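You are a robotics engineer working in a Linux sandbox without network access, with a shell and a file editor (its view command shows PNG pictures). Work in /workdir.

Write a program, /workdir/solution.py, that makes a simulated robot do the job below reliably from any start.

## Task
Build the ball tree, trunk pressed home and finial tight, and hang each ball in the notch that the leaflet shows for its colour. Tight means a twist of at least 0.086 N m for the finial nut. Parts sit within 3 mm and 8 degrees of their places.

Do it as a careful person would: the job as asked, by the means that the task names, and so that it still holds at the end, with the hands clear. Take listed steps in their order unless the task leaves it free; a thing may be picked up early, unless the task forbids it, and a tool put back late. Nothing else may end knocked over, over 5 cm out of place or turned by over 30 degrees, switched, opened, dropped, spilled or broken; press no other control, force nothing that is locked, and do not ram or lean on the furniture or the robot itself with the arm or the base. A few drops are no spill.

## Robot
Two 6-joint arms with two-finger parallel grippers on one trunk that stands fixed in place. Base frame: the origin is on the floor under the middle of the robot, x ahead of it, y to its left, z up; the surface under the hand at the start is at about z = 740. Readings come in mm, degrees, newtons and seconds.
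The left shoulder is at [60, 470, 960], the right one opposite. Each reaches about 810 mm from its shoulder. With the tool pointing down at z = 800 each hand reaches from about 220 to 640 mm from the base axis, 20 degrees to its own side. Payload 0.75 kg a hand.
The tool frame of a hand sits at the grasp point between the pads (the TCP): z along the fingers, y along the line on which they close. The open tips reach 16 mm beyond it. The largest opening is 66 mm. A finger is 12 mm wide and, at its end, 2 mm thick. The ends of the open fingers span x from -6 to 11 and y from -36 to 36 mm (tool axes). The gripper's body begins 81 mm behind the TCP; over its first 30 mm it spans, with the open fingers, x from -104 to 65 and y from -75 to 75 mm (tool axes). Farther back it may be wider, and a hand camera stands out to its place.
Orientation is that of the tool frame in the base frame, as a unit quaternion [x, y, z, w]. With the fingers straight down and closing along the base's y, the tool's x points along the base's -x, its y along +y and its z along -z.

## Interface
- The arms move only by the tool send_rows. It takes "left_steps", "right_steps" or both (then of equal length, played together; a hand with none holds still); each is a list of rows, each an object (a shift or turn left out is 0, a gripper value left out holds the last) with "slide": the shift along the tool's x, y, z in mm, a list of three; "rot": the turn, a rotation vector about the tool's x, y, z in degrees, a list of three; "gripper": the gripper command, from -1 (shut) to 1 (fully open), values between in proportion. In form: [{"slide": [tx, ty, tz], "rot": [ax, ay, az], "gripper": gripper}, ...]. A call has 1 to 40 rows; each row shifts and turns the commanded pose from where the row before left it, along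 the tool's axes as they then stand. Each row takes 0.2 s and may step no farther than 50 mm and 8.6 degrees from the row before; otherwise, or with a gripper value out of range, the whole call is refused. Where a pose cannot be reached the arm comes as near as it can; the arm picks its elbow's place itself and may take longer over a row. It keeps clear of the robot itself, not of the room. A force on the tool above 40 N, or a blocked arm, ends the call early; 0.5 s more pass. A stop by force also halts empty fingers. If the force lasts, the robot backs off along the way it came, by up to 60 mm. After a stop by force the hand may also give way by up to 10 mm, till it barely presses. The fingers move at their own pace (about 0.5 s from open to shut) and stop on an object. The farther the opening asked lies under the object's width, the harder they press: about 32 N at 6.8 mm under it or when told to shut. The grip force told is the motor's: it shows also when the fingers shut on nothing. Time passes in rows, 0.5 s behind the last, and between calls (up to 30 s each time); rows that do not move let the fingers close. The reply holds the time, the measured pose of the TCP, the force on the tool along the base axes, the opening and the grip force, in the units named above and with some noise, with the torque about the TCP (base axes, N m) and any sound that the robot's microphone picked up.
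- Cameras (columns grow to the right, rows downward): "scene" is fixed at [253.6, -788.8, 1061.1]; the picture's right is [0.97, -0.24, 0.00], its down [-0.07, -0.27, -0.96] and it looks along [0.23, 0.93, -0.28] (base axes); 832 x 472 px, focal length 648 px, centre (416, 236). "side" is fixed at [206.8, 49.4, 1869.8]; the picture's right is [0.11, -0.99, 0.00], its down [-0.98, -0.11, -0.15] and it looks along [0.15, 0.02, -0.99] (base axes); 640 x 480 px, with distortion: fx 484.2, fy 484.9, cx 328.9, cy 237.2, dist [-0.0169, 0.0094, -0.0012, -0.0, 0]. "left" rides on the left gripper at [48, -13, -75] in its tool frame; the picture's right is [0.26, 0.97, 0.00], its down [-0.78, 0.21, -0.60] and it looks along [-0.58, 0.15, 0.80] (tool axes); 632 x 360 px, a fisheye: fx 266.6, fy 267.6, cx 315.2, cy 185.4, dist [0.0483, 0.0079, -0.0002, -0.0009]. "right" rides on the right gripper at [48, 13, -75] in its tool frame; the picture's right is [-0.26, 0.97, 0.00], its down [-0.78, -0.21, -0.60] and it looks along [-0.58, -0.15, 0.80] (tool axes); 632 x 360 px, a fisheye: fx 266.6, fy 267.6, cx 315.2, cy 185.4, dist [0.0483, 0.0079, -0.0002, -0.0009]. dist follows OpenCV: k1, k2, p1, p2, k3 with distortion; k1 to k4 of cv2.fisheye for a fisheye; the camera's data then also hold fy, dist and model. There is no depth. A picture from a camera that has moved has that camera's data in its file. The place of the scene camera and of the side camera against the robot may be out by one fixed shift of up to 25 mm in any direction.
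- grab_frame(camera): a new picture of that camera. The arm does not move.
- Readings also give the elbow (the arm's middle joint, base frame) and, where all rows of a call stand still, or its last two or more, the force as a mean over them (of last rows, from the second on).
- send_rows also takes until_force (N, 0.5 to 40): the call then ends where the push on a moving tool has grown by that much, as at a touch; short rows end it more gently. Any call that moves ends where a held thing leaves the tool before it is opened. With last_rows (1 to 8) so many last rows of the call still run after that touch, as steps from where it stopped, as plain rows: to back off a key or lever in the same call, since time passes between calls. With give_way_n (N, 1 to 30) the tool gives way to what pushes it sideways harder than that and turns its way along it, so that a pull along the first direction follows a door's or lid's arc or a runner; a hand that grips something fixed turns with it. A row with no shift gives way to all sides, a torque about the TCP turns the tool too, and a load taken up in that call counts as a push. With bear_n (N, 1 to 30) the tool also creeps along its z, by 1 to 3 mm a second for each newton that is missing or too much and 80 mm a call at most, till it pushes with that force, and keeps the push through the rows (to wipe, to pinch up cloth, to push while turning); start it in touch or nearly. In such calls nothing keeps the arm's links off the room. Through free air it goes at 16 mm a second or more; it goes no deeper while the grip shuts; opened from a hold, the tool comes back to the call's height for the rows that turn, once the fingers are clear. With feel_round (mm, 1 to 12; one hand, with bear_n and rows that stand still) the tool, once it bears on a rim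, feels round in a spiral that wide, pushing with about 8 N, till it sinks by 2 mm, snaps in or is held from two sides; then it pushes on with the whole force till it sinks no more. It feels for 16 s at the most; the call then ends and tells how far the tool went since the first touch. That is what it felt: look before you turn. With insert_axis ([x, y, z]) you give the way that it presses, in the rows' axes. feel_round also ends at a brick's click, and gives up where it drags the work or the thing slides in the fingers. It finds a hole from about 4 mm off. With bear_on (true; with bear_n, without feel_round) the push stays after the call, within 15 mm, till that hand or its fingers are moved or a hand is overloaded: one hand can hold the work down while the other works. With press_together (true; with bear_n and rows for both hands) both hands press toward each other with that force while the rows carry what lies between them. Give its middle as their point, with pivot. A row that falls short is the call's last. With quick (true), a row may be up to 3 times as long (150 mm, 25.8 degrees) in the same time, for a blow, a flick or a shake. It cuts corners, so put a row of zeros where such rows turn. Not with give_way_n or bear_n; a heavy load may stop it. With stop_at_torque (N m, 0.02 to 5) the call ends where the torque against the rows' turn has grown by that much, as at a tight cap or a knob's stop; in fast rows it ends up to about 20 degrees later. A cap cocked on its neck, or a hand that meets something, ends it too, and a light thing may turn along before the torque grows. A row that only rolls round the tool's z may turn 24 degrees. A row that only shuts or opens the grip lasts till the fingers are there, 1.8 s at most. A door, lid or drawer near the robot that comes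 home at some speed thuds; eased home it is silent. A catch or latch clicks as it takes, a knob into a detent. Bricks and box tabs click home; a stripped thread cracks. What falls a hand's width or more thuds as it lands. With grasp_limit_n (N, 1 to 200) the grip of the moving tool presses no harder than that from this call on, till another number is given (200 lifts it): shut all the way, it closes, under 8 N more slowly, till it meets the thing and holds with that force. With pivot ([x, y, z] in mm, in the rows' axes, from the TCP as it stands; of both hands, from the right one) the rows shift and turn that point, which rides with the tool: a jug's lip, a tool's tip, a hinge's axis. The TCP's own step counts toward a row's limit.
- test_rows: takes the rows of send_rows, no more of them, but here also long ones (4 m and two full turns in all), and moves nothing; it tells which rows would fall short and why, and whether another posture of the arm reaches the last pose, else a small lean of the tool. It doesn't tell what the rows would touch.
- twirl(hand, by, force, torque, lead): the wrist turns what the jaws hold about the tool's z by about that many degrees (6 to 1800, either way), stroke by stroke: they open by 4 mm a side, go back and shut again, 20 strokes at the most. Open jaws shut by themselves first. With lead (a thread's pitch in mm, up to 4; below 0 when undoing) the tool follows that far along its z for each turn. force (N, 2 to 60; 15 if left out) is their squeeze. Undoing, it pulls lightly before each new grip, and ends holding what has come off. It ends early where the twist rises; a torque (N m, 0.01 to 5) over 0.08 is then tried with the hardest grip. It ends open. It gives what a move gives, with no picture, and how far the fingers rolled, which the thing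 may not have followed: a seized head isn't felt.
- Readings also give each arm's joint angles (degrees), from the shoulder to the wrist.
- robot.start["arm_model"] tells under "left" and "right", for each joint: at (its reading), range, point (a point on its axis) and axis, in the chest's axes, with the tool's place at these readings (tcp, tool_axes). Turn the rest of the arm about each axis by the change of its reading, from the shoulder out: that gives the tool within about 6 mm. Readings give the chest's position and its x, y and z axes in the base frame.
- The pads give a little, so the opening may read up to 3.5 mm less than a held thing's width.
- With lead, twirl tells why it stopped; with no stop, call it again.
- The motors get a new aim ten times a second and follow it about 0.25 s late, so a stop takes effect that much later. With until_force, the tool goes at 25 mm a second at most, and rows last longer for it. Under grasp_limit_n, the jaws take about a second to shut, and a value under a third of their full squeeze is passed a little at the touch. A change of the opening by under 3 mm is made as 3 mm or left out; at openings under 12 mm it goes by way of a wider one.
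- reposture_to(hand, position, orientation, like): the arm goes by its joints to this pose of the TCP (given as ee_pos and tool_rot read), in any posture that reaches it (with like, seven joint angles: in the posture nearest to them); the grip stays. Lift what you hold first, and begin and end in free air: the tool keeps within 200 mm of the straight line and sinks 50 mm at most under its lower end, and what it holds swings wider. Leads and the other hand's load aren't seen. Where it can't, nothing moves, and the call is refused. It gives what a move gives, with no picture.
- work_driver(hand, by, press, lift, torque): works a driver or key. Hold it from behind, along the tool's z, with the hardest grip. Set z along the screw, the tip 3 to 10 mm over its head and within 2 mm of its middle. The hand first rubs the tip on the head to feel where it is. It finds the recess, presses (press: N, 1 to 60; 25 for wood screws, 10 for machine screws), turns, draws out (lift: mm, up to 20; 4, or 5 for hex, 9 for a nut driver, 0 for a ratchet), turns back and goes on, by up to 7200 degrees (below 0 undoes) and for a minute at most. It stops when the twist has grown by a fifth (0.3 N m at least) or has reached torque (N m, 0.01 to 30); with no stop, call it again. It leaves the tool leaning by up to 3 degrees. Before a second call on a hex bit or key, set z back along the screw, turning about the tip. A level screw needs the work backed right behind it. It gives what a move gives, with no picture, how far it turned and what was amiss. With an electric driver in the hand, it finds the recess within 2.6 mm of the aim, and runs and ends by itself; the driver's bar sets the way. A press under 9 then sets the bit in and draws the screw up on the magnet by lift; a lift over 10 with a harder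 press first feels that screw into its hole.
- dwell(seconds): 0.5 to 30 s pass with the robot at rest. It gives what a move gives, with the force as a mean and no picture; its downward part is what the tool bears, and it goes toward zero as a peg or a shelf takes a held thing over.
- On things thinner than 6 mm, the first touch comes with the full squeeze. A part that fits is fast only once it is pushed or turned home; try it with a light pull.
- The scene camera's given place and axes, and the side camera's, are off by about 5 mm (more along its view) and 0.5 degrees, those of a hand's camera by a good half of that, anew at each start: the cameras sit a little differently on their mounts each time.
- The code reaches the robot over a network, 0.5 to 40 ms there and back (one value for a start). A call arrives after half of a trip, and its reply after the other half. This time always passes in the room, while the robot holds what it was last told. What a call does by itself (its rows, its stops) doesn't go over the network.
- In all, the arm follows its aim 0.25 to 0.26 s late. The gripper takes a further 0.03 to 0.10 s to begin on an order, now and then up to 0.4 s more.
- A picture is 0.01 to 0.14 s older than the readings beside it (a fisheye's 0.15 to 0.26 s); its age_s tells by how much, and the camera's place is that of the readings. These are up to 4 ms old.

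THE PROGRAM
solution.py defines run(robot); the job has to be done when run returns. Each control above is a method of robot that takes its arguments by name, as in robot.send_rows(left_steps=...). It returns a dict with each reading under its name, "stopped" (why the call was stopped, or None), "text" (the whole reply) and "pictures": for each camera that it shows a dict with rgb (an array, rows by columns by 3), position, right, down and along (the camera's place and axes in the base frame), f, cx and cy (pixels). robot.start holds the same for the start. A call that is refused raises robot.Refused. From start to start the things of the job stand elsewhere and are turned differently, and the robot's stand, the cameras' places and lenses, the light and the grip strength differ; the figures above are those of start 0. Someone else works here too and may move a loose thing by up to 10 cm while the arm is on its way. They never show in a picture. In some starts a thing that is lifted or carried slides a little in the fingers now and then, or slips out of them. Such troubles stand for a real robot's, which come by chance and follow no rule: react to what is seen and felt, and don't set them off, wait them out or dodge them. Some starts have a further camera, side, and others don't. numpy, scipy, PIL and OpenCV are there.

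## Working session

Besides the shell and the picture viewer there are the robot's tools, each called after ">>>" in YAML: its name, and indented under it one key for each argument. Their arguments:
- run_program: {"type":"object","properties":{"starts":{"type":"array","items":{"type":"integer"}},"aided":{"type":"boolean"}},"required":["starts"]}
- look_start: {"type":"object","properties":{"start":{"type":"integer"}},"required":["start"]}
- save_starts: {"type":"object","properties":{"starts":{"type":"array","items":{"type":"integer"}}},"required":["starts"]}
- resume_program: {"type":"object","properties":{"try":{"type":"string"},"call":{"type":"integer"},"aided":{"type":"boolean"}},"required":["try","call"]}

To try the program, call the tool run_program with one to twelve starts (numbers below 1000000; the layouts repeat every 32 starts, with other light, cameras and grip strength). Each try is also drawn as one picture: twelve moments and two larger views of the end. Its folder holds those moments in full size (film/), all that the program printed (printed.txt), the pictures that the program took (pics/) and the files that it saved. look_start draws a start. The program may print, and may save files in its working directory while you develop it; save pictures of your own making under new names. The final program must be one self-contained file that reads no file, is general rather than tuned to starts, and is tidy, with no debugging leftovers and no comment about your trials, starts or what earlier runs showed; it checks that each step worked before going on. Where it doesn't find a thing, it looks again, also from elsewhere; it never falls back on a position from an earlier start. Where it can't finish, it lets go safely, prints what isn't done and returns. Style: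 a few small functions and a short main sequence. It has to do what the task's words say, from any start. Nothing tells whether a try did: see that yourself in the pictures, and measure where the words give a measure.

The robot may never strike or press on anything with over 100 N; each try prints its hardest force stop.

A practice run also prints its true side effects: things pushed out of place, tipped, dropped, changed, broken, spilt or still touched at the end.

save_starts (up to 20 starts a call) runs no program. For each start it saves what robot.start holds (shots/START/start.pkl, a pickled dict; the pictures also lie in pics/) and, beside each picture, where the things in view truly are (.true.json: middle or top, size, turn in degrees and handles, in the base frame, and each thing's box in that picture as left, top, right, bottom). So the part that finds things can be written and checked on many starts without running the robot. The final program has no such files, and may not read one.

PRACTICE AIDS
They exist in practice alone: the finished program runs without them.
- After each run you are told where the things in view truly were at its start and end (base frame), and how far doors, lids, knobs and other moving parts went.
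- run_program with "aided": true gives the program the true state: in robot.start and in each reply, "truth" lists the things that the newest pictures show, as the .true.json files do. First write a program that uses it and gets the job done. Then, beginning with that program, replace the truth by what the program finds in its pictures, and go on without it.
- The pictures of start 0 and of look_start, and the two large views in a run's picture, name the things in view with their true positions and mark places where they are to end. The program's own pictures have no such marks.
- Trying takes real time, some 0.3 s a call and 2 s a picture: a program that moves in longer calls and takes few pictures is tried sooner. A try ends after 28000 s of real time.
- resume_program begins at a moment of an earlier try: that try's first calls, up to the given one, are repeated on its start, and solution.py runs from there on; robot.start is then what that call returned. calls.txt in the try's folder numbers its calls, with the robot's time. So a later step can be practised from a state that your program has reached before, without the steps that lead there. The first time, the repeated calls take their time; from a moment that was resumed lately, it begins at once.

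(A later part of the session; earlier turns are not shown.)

```bash
cd /workdir; wc -l src/*.py; ls dev; ls runs | tail -12; cat dev/tail.py; cat dev/mk.sh; cat dev/tr.sh
```

```text
  160 src/10_geometry.py
   62 src/20_camera.py
  156 src/30_outlines.py
   63 src/32_fit.py
  145 src/35_things.py
  243 src/40_hand.py
   36 src/45_calibrate.py
  135 src/50_search.py
  109 src/55_scene.py
  281 src/60_plan.py
  133 src/70_look.py
  192 src/80_moves.py
  123 src/90_job.py
 1838 total
__pycache__
cal.pk
dry.py
dry2.py
ed.py
edit.py
fr.py
fric.pk
fric.py
fric2.py
fric3.py
fric4.py
fric5.py
fric6.py
fric7.py
fric8.py
fric9.py
lib.py
mk.sh
mont.py
percep.py
tail.py
tl.py
tr.sh
x1.py
029_start4
030_start0
031_start0
031_start18
031_start21
031_start27
031_start4
031_start9
032_start18
032_start27
032_start4
032_start9


# ================================================================ practice harness
import os, pickle, time, traceback
np.set_printoptions(suppress=True, precision=1, linewidth=200)
class Logged:
    def __init__(s, robot):
        s._r = robot; s.start = robot.start; s.Refused = robot.Refused; s._f = open('log.pk', 'wb'); s.n = 0; s._w('start', {}, robot.start)
        s.truth = robot.start.get('truth'); s.out = open('out.txt', 'w'); s.t = 0; s.scene = None; s.cpu = time.process_time()
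    def _w(s, name, k, r):
        r = dict(r); r['pictures'] = {c: dict(p, rgb=cv2.imencode('.png', p['rgb'])[1]) for c, p in r['pictures'].items()}
        pickle.dump((name, k, r), s._f); s._f.flush()
    def note(s, **k): pickle.dump(('note', k, {}), s._f); s._f.flush()
    def say(s, *a): _print('[%d %ds]' % (s.n, s.t), *a, file=s.out, flush=True)
    def __getattr__(s, name):
        def call(**k):
            if name == 'grab_frame' and s.scene: s.note(state=_state(s.scene))
            r = getattr(s._r, name)(**k); s.n += 1; s._w(name, k, r); s.truth = r.get('truth') or s.truth; s.t = r.get('time', s.t)
            if r.get('stopped'): s.say('STOP', r['stopped'], r['left_contact_force'], r['right_contact_force'])
            for key in r:
                if 'sound' in key or 'heard' in key: s.say('SOUND', r[key])
            return r
        return call
_print = print
_LIMIT = 6
_RESUME = _EXPERIMENT = None
def print(*a):
    _R.say('>>', *a); _print(*a); _R.troubles = _R.__dict__.get('troubles', 0) + 1
    if _R.troubles >= _LIMIT and a[0].startswith('Trouble'): raise _Enough()
class _Enough(Exception): pass
def _state(sc):
    ix = lambda h: None if h is None else h.side if isinstance(h, Hand) else sc.things.index(h)
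    seat = lambda t: t.seat and (ix(t.seat[0].holder), t.seat[0].sites[t.seat[1]], t.seat[0].entry, t.seat[0].lead)
    return dict(things=[(t.kind.name, ix(t.holder), t.local.copy(), t.rest.copy()) for t in sc.things], seats=[seat(t) for t in sc.things], stale=sc.stale,
                order=[[ix(p) for p in t.parts] for t in sc.things],
                hands=[dict(errors=h.errors.copy(), tones=h.table_tones, sent=h.sent, bias=h.bias, snapped=h.snapped, parked=h.parked, grips=[k for k, v in globals().items() if v is h.grips and v is not None and k.isupper()]) for h in sc.hands])
def _show(p): return '%s x%.0f z(%.0f>%.0f)' % (at(p), heading(axis(p, 0)), heading(axis(p, 2)), angle(axis(p, 2), Z))
def _true(t):
    word = {'arm': 'notched', 'trunk': 'tree trunk'}.get(t.kind.name, t.kind.name)
    c = placed(t.pose, Z * {'base': -14, 'trunk': 90, 'finial': 3.5, 'board': -10, 'block': -13}.get(t.kind.name, -27 if t.kind in BALL_KINDS else 0))
    L = [u for u in _R.truth or [] if word in u['name']]
    if not L: return ''
    u = min(L, key=lambda u: norm(u['centre'] - c)); return 'true%+.0f%+.0f%+.0f y%d t%d' % (*(u['centre'] - c), u['yaw'], u['tilt'])
def _name(v): return next(k for k, w in globals().items() if w is v and k.isupper())
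_fits = []
_fit_init = Fit.__init__
def _fi(self, *a, **k): _fit_init(self, *a, **k); _fits.append(self); del _fits[:-200]
Fit.__init__ = _fi
def _wrap(name, after=None, before=None):
    f = globals()[name]
    def g(*a, **k):
        pre = before(*a, **k) if before else None
        r = f(*a, **k)
        if after: after(r, pre, *a, **k)
        return r
    globals()[name] = g
def _delta(a, b): return '%s %.1fdeg' % (at(b) - at(a), norm(turn_vector(inverse(a) @ b)))
def _pre_load(view, hand): _fits.clear(); return hand.load.local
_wrap('refit_load', lambda r, pre, view, hand: _R.say('   load', '%.2f max%.2f/%d' % (_fits[0].score, max(f.score for f in _fits), len(_fits)), _delta(pre, hand.load.local), 'w%.1f' % hand.width, _true(hand.load)), _pre_load)
def _pre_sight(views, t): _fits.clear(); return t.pose
_wrap('sight', lambda r, pre, views, t: _R.say('   sight', t.kind.name, ' '.join('%.2f/%.1f' % (f.match, f.seen) for f in _fits), _delta(pre, t.pose), '' if r else 'FAILED'), _pre_sight)
_wrap('fit_on_entry', lambda r, pre, views, t: _R.say('   entry %.2f' % r.score, placed(inverse(t.seat[0].site(t.seat[1])), at(r.pose))))
_wrap('locate', lambda r, pre, kind, views, *a: _R.scene and _R.say('   locate', kind.name, '%.2f' % r.score, _show(r.pose)))
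_wrap('examine', lambda r, pre, sc, t: _R.say('  examined', t.kind.name, _true(t)))
def _lean(p): return angle(axis(p, 2), -Z)
def _plan(sc, t, p):
    end = p.places.site(p.site) @ p.turn
    return '%s %s %s cost%.0f lean%.0f>%.0f to %s %s' % (t.kind.name, p.hand.side, _name(p.grips), p.cost, _lean(t.pose @ p.grip), _lean(end @ p.grip), p.places.holder.kind.name if p.places.holder else 'table', _show(end))
_wrap('pick', lambda r, pre, sc, t, p: _R.say('  picked', _true(t)), lambda sc, t, p: _R.say(' PICK', _plan(sc, t, p)))
_wrap('put', None, lambda sc, t, p: _R.say(' PUT', _plan(sc, t, p)))
_creep = Hand.creep
def _sk(self, start, goal, pace, point=0 * Z):
    n = _R.n; r = _creep(self, start, goal, pace, point); _R.say('   creep', placed(self.pose, point) - goal, 'n%d' % (_R.n - n), self.force, 'STUCK' if r > .7 else ''); return r
Hand.creep = _sk
_wrap('goes_in', lambda r, pre, p, t: r or _R.say('   CAUGHT', _true(t), _true(_R.scene.trunk)))
def _aim(r, pre, sc, t, p, aside):
    if p.places.holder: _R.say('   aimed %.2f/%d' % (_fits[-1].score, _fits[-1].good.sum()), lead_points(r)[1] - lead_points(p._replace(turn=aside @ p.turn))[1], 'yaw%.1f' % turn_vector(r.turn @ inverse(aside @ p.turn))[2])
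_wrap('aimed', _aim)
_wrap('find_again', lambda r, pre, v, t, a: _R.say('   found' if r else '   NOT FOUND', t.kind.name, _delta(pre, t.pose), _true(t)), lambda v, t, a: t.pose)
_wrap('look_again', None, lambda sc: _R.say('LOOK AGAIN'))
_wrap('screw_stroke', lambda r, pre, h, n, tw: _R.say('   twists', len(tw), ' '.join('%d' % (100 * x) for x in tw[pre:]), h.force, _true(n)), lambda h, n, tw: len(tw))
for _n in ('bring', 'press_home', 'move_tree', 'tighten', 'move_aside'):
    _wrap(_n, None, lambda sc, *a, _n=_n: _R.say(_n.upper(), a[0].kind.name if a and isinstance(a[0], Thing) else '', 'cpu%d' % (time.process_time() - _R.cpu)))
_KINDS = {k.name: k for k in [BASE, BOARD, BLOCK, TRUNK] + PARTS}
def _restore(sc, st, goals=()):
    T = sc.things; H = {h.side: h for h in sc.hands}; sc.stale = st.get('stale', False)
    if not T: T += [Thing(_KINDS[k], loc) for k, _, loc, _ in st['things']]
    for x in T + sc.hands: x.parts = []
    for i, (t, (_, ho, loc, rest)) in enumerate(zip(T, st['things'])):
        t.holder = None if ho is None else H[ho] if isinstance(ho, str) else T[ho]; t.local, t.rest, t.seat = loc, rest, None
        if t.holder: t.holder.parts.append(t)
        s = st.get('seats', [None] * len(T))[i]
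        if s:
            same = [g for g in goals if g.holder is T[s[0]] and np.allclose(g.sites[0], s[1])]
            t.seat = (same[0] if same else Places(T[s[0]], s[1], np.eye(4), s[2], [], lead=s[3])), 0
    for h, d in zip(sc.hands, st['hands']):
        h.errors, h.table_tones, h.grips = d['errors'], d['tones'], globals().get(d['grips'][0]) if d['grips'] else None
        h.sent, h.bias, h.snapped, h.parked = d.get('sent', d.get('command')), d.get('bias', np.eye(4)), d.get('snapped', False), d['parked']
    sc.base, sc.board, sc.block, sc.trunk = [[t for t in T if t.kind is k][0] for k in (BASE, BOARD, BLOCK, TRUNK)]
def _notes():
    out = []; n = 0
    with open('/workdir/runs/%03d_start%d/log.pk' % _RESUME[:2], 'rb') as f:
        while True:
            try: name, k, r = pickle.load(f)
            except Exception: return out
            if name == 'note': n = k.get('offset', n); out.append(dict(k, n=n))
            elif name != 'start': n += 1
_top = dict(k=0, depth=0, notes=[], until=-1)
def _toplevel(name):
    f = globals()[name]
    def g(sc, *a, **kw):
        if _top['depth']: return f(sc, *a, **kw)
        _top['k'] += 1; k = _top['k']; goals = [x for x in a if isinstance(x, Places)]
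        if k < _top['until']:
            st = next(n for n in _top['notes'] if n.get('end') == k); _restore(sc, st['state'], goals); _R.note(end=k, state=st['state']); return st.get('result')
        if k == _top['until']: _restore(sc, _top['check'], goals)
        _top['depth'] += 1
        try: r = f(sc, *a, **kw)
        finally: _top['depth'] -= 1
        _R.note(end=k, state=_state(sc), result=r if isinstance(r, bool) else None); return r
    globals()[name] = g
_persist = persist
def persist(sc, step, *a, **k):
    def logged(): _R.note(check=_top['k'], state=_state(sc)); return step()
    return _persist(sc, logged, *a, **k)
for _n in ('bring', 'move_tree', 'persist'): _toplevel(_n)
_scene_init = Scene.__init__
def _si(self, hands):
    if _RESUME:
        N = _top['notes'] = _notes(); first = next(n for n in N if 'top' in n); self.hands, self.things, self.top, self.walls = hands, [], first['top'], first['walls']
        _restore(self, first['state']); _R.n = _RESUME[2]; _R.note(offset=_R.n)
        last = [n for n in N if 'state' in n and n['n'] <= _R.n and ('check' in n or _EXPERIMENT)][-1]
        if _EXPERIMENT: _R.scene = self; _R.note(top=self.top, walls=self.walls); _restore(self, last['state']); _EXPERIMENT(self); raise _Enough()
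        assert last['n'] == _R.n, last['n']
        _top['until'], _top['check'] = last['check'], last['state']
    else: _scene_init(self, hands)
    _R.scene = self; _R.note(top=self.top, walls=self.walls, state=_state(self))
    _R.say('SCENE', *[h.errors for h in hands])
Scene.__init__ = _si
_run = run
def run(robot):
    global _R
    _R = Logged(robot)
    try: _run(_R)
    except _Enough: pass
    except Exception: _R.say('CRASH', traceback.format_exc()[-900:]); raise
    finally: _R.say('END cpu%d' % (time.process_time() - _R.cpu))
#!/bin/bash
# mk.sh [final | RUN START CALL [experiment file]]
cd /workdir; cat src/*.py > solution.py; [ "$1" = final ] || cat dev/tail.py >> solution.py
[ -n "$3" ] && echo "_RESUME = ($1, $2, $3)" >> solution.py
[ -n "$4" ] && cat $4 >> solution.py
python3 -c "import solution" && wc -l solution.py
#!/bin/bash
# tr.sh RUN START [context lines]
grep -B${3:-5} ">>\|CRASH" /workdir/runs/$(printf %03d $1)_start$2/out.txt | cut -c1-150
```

```bash
cd /workdir; cat src/70_look.py src/80_moves.py src/90_job.py
```

```text
# ---------------------------------------------------------------- keeping track of things

WIDE = (14, 10, 7, 5, 3, 2, 2)


SLIDES = product(shift(np.outer([0, 2.5, 5, 8, -2.5], Z)), about(Y, [0, 4, -4]))
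SLIPS = product(shift([0 * X, 6 * X, -6 * X, 6 * Z, 12 * Z]), about(Y, range(-60, 61, 12)))


def refit_load(view, hand):
    """Finds how the load sits in the fingers. That it has slid or turned is believed only on good evidence."""
    load = hand.load
    pivot = put_at(hand.pose, placed(load.pose, hand.grips.point))
    best = Fit([view], load.outline, load.pose, [2, .7, 2, .7, 1, .7], WIDE[2:], pivot)
    for changes, margin in ((SLIDES, .06), (SLIPS, .15)):
        fits = [Fit([view], load.outline, start, [3, .7, 3, 2, 6, 1], WIDE[1:], pivot)
                for start in pivot @ changes @ inverse(pivot) @ load.pose]
        best = max([best] + [fit for fit in fits if fit.score > best.score + margin and fit.good.sum() > best.good.sum()],
                   key=lambda fit: fit.score)
        if best.score > load.mark:
            break
    if best.score > load.mark - .1:
        load.pose = best.pose


def look(hand):
    """A view in which the hand's load, if any, has been found and masked."""
    view = hand.look()
    if hand.load:
        if hand.width < hand.grips.width - 7:
            raise Trouble("the %s slipped out of the fingers" % hand.load.kind.name)
        refit_load(view, hand)
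        for member in hand.load.family:
            draw_hull(view.hidden, view.project(member.points))
    return view


def sight(views, thing):
    """Corrects the pose of a thing, and of what it is part of. Tells whether it is where it should be."""
    root = thing.root
    if root.kind in SUPPORTS:
        root.level()
    spread = [3, 3, 2, .6, .6, 2] if root.kind in SUPPORTS else [3, 3, 1.5, 2, 2, 5]
    change = Fit(views, root.outline, root.pose, spread, WIDE).pose @ inverse(root.pose)
    if all(Fit(views, member.own_outline, change @ member.pose, [.5] * 6, (3, 2)).match < member.kind.mark - .1
           for member in root.family if member is root or member.kind in (TRUNK, ARM)):
        return False
    root.pose = change @ root.pose
    if thing.kind is ARM and thing.holder:
        thing.pose = Fit(views, thing.outline, thing.pose, [.7, .7, .7, .5, .5, 3], WIDE).pose
    return True


def find_again(views, support, allowed):
    """Finds a support that may have been shifted within the allowed cells, or turned. Tells whether it did."""
    support.level()
    place, yaw, _ = search(support.kind, views, allowed)
    place = at(locate(support.kind, views, place, yaw).pose)
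    swings = np.arange(-90, 90, 6)
    starts = np.r_[[support.pose], put_at(about(Z, swings) @ support.pose, place)]
    fits = [Fit(views, support.outline, start, [3, 3, 2, .3, .3, 3], WIDE[1:6]) for start in starts]
    best = fits[np.argmax([fit.score for fit in fits] - np.r_[0, .03 + abs(swings) / 2000])]
    before, support.pose = support.pose, best.pose
    if sight(views, support):
        return True
    support.pose = before
    return False


def close_views(scene, point):
    """Two views of a point from different sides."""
    left, right = scene.hands
    hand, views = left if left.range(point) < max(640, right.range(point)) else right, []
    for _ in range(2):
        scene.go(hand, hand.viewpoint(point, scene.room(), views), OPEN)
        views.append(look(hand))
    return views


def fit_on_entry(views, thing):
    """The best fit of a thing at its seat or anywhere on its way in."""
    places, site = thing.seat
    offsets = np.r_[places.entry[1:], [0 * Z]]
    offsets = np.concatenate([np.linspace(a, b, int(norm(b - a) / 5) + 2) for a, b in zip(offsets, offsets[1:])])
    starts = put_at(thing.pose, placed(places.site(site), offsets))
    if thing.kind in BALL_KINDS:
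        return locate_ball(views, product(put_at(places.site(site), at(starts)), about(Z, [-15, 0, 15])))
    fits = [Fit(views, thing.outline, start, [1, 1, 2, 2, 2, 4], WIDE[3:]) for start in starts]
    return max(fits, key=lambda fit: fit.score - .002 * norm(at(fit.pose) - at(places.site(site))))


def examine(scene, thing):
    """Finds the exact pose of a thing that is not held."""
    views = close_views(scene, placed(thing.pose, (thing.bulk.min(0) + thing.bulk.max(0)) / 2))
    if thing.root.kind in SUPPORTS and thing.root.parts:
        if not find_again(views, thing.root, around(thing.root.middle, 130)):
            scene.stale = True
            raise Trouble("the %s is not where it was" % thing.root.kind.name)
        if not thing.seat:
            return
        fit = fit_on_entry(views, thing)
    else:
        along = axis(thing.pose, 2 if thing.kind is TRUNK else 0)
        fit = locate(thing.kind, views, thing.middle, heading(along) if thing.kind in (ARM, TRUNK) else 0)
    if fit.score < thing.mark:
        thing.give_to(None)
        thing.seat, scene.stale = None, True
        raise Trouble("the %s is not where it was" % thing.kind.name)
    thing.pose = thing.rest = fit.pose


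def look_again(scene):
    """Surveys the table anew, since something has moved."""
    views = []
    for hand in sorted(scene.hands, key=lambda hand: hand.parked):
        scene.make_way_for(hand)
        room = Room([scene.walls, brick([200, -700, 850], [800, 900, 850], 15)],
                    [thing.points for thing in scene.things if not thing.root.holder])
        views += survey_views(hand, room, look)
    known = []
    for thing in sorted(scene.things, key=lambda thing: thing.kind not in SUPPORTS):
        if thing.holder:
            continue
        allowed = scene.top & around(thing.middle, 200 if thing.kind in SUPPORTS else 2000)
        place, yaw, likeness = search(thing.kind, views, allowed, known)
        if thing.kind in SUPPORTS:
            find_again(best_views(views, place), thing, around(place, 20))
        elif likeness > .25:
            thing.pose = thing.rest = locate(thing.kind, best_views(views, place), place, yaw).pose
        known += thing.family
    scene.stale = False


# ---------------------------------------------------------------- taking and putting

def take(scene, thing, hand, grips, grip):
    """Closes a hand on a thing. The fingers come in with the opening that leaves them most room."""
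    way, room = grip @ shift(np.outer([APPROACH, 20, 0], -Z)), scene.room(aim=thing)
    opening = max(np.linspace(grips.opening, OPEN, 4), key=lambda wide: hand.clearance(thing.pose @ way, wide, room).min())
    scene.go(hand, thing.pose @ way[0], opening, thing)
    if not sight([look(hand)], thing):
        raise Trouble("the %s is not where it was" % thing.kind.name)
    start, _, end = thing.pose @ way
    hand.line(start)
    if hand.creep(at(start), at(end), 9) > 5:
        raise Trouble("the fingers do not get round the %s" % thing.kind.name)
    hand.trim(at(end))
    hand.grip(0, grips.force)
    if abs(hand.width - grips.width + 1) > 4.5:
        raise Trouble("the fingers missed the %s" % thing.kind.name)
    hand.grips = grips


def hold(hand, thing):
    """Notes that a thing is between the fingers, which have drawn it to their middle."""
    thing.rest = thing.pose
    thing.give_to(hand)
    thing.local = shift(-Y * placed(thing.local, hand.grips.point)) @ thing.local
    thing.seat = None


def pick(scene, thing, plan):
    hand = plan.hand
    take(scene, thing, hand, plan.grips, plan.grip)
    path = shift(way_out(thing)) @ hand.pose
    hold(hand, thing)
    hand.line(*path, step=10)
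    hand.trim(at(path[-1]))
    look(hand)


def lead_points(plan):
    """The points through which the lead point of a thing comes in."""
    return placed(plan.places.site(plan.site) @ shift(plan.places.entry) @ plan.turn, plan.places.lead)


def entry_pose(plan, thing):
    """The pose of the tool when the held thing is at the start of the entry."""
    return plan.places.site(plan.site) @ shift(plan.places.entry[0]) @ plan.turn @ inverse(thing.local)


def peeks(scene, hand, pose):
    """Views from both sides of a pose, past the load."""
    poses, views = pose @ shift(np.outer([-38, 38], Y)), []
    free = (hand.slack(poses) > 1) & (hand.gaps(poses, hand.width, scene.room()) > 10)
    for stand in poses[free] if free.any() else [pose]:
        hand.line(stand)
        views.append(look(hand))
    return views


def aimed(scene, thing, plan, aside):
    """The plan, set right by what is seen close to the entry, and then set aside."""
    holder = plan.places.holder
    if not holder:
        look(plan.hand)
        return plan._replace(turn=aside @ plan.turn)
    views = peeks(scene, plan.hand, entry_pose(plan, thing))
    if not sight(views, holder):
        scene.stale = True
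        raise Trouble("the %s is not where it was" % holder.kind.name)
    site, mouth = plan.places.site(plan.site), lead_points(plan)[1]

    def near_mouth(eye):
        rows = holder.outline(eye)
        return rows[norm(placed(holder.pose, rows[:, :3]) - mouth) < 65]

    change = Fit(views, near_mouth, holder.pose, [1.5, 1.5, .7, .1, .1, 4], WIDE[3:], shift(mouth)).pose @ inverse(holder.pose)
    return plan._replace(turn=inverse(site) @ change @ site @ aside @ plan.turn)


def goes_in(plan, thing):
    """Takes the held thing along the entry. Tells whether it got through; if not, it has been taken back out."""
    hand, points, lead = plan.hand, lead_points(plan), placed(thing.local, plan.places.lead)
    hand.line(entry_pose(plan, thing))
    hand.trim(points[0], lead)
    bias = hand.bias
    for k, pace in zip(range(1, len(points)), (6, 2.5, 9)):
        if hand.creep(points[k - 1], points[k], pace, lead) > plan.places.leeway:
            for k in range(k, 0, -1):
                hand.creep(points[k], points[k - 1], 9, lead)
            return False
    hand.ease(bias)
    return True


ASIDES = np.r_[[np.eye(4)] * 2, shift(spokes(4)), about(Z, [4, -4]), shift(2 * spokes(8)[1::2])]


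def put(scene, thing, plan):
    """Lets go of the held thing at its place. If it is caught on the way in, it is tried a little aside."""
    hand = plan.hand
    scene.go(hand, entry_pose(plan, thing))
    for aside in ASIDES:
        attempt = aimed(scene, thing, plan, aside)
        if goes_in(attempt, thing):
            hand.release(plan.grips.opening)
            thing.pose = thing.rest = plan.places.site(plan.site) @ attempt.turn
            return back_off(hand)
    raise Trouble("the %s does not go in" % thing.kind.name)


def back_off(hand):
    hand.line(hand.pose @ shift(-Z * APPROACH), step=10)


def recover(scene):
    """Notes what has been dropped, and frees the empty hands."""
    for hand in scene.hands:
        if hand.load and hand.width < hand.grips.width - 7:
            load = hand.load
            hand.release(hand.grips.opening)
            load.pose, scene.stale = put_at(load.rest, at(load.pose) * FLAT + at(load.rest) * Z), True
        if not hand.load and not hand.parked:
            hand.release(max(hand.width, 44))
            if hand.clearance(hand.pose, hand.width, scene.room()) < 15:
                back_off(hand)


def persist(scene, step, tries=6):
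    """Repeats a step until it tells that it is done, so long as it does not meet trouble too often."""
    for _ in range(4 * tries):
        try:
            if scene.stale:
                look_again(scene)
            if step():
                return
        except Trouble as trouble:
            tries -= 1
            print("Trouble: %s." % trouble)
            recover(scene)
            if not tries:
                raise
    raise Trouble("no way to go on was found")


def seated(thing):
    return bool(thing.seat) and norm(at(thing.pose) - at(thing.seat[0].site(thing.seat[1]))) < 5


def move_once(scene, thing, plan, goals=()):
    """Makes the next move of a plan: takes the thing up, or puts it down."""
    if not thing.holder or thing.holder is not plan.hand:
        return pick(scene, thing, plan)
    put(scene, thing, plan)
    if plan.places.holder and (plan.places in goals or thing.kind is TRUNK):
        thing.give_to(plan.places.holder)
        thing.seat = plan.places, plan.site


def move_aside(scene, thing):
    """Moves the nearest loose neighbour that can be moved away from a thing."""
    for other in sorted(scene.loose(*PARTS), key=lambda other: norm(other.middle - thing.middle))[1:4]:
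        if norm(other.middle - thing.middle) < 200 and next_move(scene, other, []):
            examine(scene, other)
            for _ in range(2):
                plan = next_move(scene, other, [])
                if not plan:
                    raise Trouble("the %s is in the way" % other.kind.name)
                move_once(scene, other, plan)
            return
    raise Trouble("the hands cannot get at the %s" % thing.kind.name)


def bring(scene, thing, *goals):
    """Takes a thing to one of the goals, by way of stopovers if need be, and sees that it is there."""
    def step():
        if thing.holder not in scene.hands:
            examine(scene, thing)
            if seated(thing) and thing.seat[0] in goals:
                return True
        plan = next_move(scene, thing, goals)
        if plan:
            move_once(scene, thing, plan, goals)
        elif thing.holder in scene.hands:
            raise Trouble("there is no place for the %s" % thing.kind.name)
        else:
            move_aside(scene, thing)

    persist(scene, step)
    if thing.kind not in BALL_KINDS:
        yaw = heading(axis(thing.local, 0)) if thing.kind is ARM else 90 * round(heading(axis(thing.local, 0)) / 90)
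        thing.local = thing.seat[0].sites[0] @ about(Z, yaw)


# ---------------------------------------------------------------- the job

def take_in_place(scene, thing, grips):
    """Closes the left hand on a thing that stays where it is."""
    hand = scene.hands[0]
    costs = grip_costs(hand, thing.pose, grips, scene.room(aim=thing))
    if not np.isfinite(costs).any():
        raise Trouble("the hand cannot get at the %s" % thing.kind.name)
    take(scene, thing, hand, grips, grips.poses[costs.argmin()])
    return hand


def press_home(scene):
    """Presses the trunk plumb into its socket until it is heard to snap in, and a little more."""
    hand = take_in_place(scene, scene.base, PRESS_GRIPS)
    start, bias, home = at(hand.pose), hand.bias, 0
    for _ in range(40):
        if home < 3 and hand.force[2] < 33:
            hand.nudge(start * FLAT + (at(hand.pose) - 5) * Z)
            home += any(each.snapped for each in scene.hands)
    hand.ease(bias)
    hand.release(PRESS_GRIPS.opening)
    back_off(hand)
    if not home:
        raise Trouble("the trunk does not snap home")
    return True


def move_tree(scene, grips):
    """Moves the tree if there is a much better place for it."""
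    base = scene.base

    def step():
        if not base.holder:
            examine(scene, base)
        places = stations(scene, grips)
        if not base.holder:
            now = station_costs(scene, base.middle[None], heading(axis(base.pose, 0))[None])
            if now < places.costs.min() + 25:
                return True
        plan = plan_move(scene, base, places)
        if not plan:
            raise Trouble("there is no place for the tree")
        move_once(scene, base, plan)
        return not base.holder and (examine(scene, base) or True)

    persist(scene, step)


def screw_stroke(hand, nut, twists):
    """Turns the gripped nut on as far as the wrist goes, and notes the twists. Tells whether it is tight."""
    while hand.q[5] < JOINT_HIGH[5] - 25:
        hand.send([shift(-Z * 16 / 360) @ hand.command @ about(Z, 16)], learn=False)
        twists.append(-hand.twist)
        if len(twists) > 12 and np.mean(twists[-2:]) > np.median(twists[:-2]) + .135:
            return True
    return False


def tighten(scene, nut):
    """Screws the finial down stroke by stroke, with a slight push, until it holds well over the twist asked for."""
    hand, twists = take_in_place(scene, nut, NUT_TOP_GRIPS), []
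    for _ in range(14):
        hand.grip(NUT_TOP_GRIPS.opening)
        hand.send([hand.command @ about(Z, (-150 - hand.q[5]) * k / 2) for k in (1, 2)], learn=False)
        hand.trim(placed(nut.pose, Z * 8))
        hand.grip(0)
        if abs(hand.width - NUT_TOP_GRIPS.width + 1) > 4.5:
            raise Trouble("the fingers missed the finial")
        hand.send([shift(-Z * 3) @ hand.command], learn=False)
        tight = screw_stroke(hand, nut, twists)
        nut.local = put_at(nut.local, Z * max(NUT_LOOSE - len(twists) * 16 / 360, NUT_TIGHT))
        if tight:
            hand.grip(NUT_TOP_GRIPS.opening)
            back_off(hand)
            return True
    raise Trouble("the finial does not get tight")


def build_tree(scene):
    """Builds the tree as the leaflet shows. Returns its lower and its upper arm."""
    base, quarters = scene.base, np.arange(0, 360, 90)
    persist(scene, lambda: examine(scene, base) or True)
    bring(scene, scene.trunk, socket(base))
    persist(scene, lambda: press_home(scene))
    move_tree(scene, PRESS_GRIPS)
    lower = scene.loose(ARM)[0]
    bring(scene, lower, on_trunk(base, LOWER_ARM, HUB_HIGH / 2, about(Z, quarters[::2]), HUB_GRIPS))
    bring(scene, scene.loose(BEAD)[0], on_trunk(base, LOWER_BEAD, BEAD_HIGH / 2, about(Z, quarters), BEAD_GRIPS))
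    upper = scene.loose(ARM)[0]
    bring(scene, upper, on_trunk(base, UPPER_ARM, HUB_HIGH / 2, about(Z, quarters[1::2]), HUB_GRIPS))
    move_tree(scene, SHANK_TOP_GRIPS)
    bring(scene, scene.loose(BEAD)[0], on_trunk(base, UPPER_BEAD, BEAD_HIGH / 2, about(Z, quarters), BEAD_GRIPS))
    nut = scene.loose(NUT)[0]
    bring(scene, nut, on_stud(base))
    persist(scene, lambda: tighten(scene, nut))
    move_tree(scene, TREE_GRIPS)
    return lower, upper


def hang_balls(scene, lower, upper):
    """Hangs the balls as the leaflet shows, the inner ones first."""
    for colour, arm, radius in (("red", lower, INNER), ("blue", upper, INNER),
                                ("cream", lower, OUTER), ("yellow", upper, OUTER)):
        free = [notches(arm, radius, [side]) for side in (0, 180)]
        while free:
            ball = scene.loose(BALLS[colour])[0]
            bring(scene, ball, *free)
            free.remove(ball.seat[0])


def run(robot):
    hands = [Hand(robot, side) for side in SHOULDER]
    try:
        scene = Scene(hands)
        hang_balls(scene, *build_tree(scene))
        for hand in hands:
            hand.park(scene.room())
        print("The tree is built and all balls hang.")
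    except Trouble as trouble:
        print("Not done: %s." % trouble)
```

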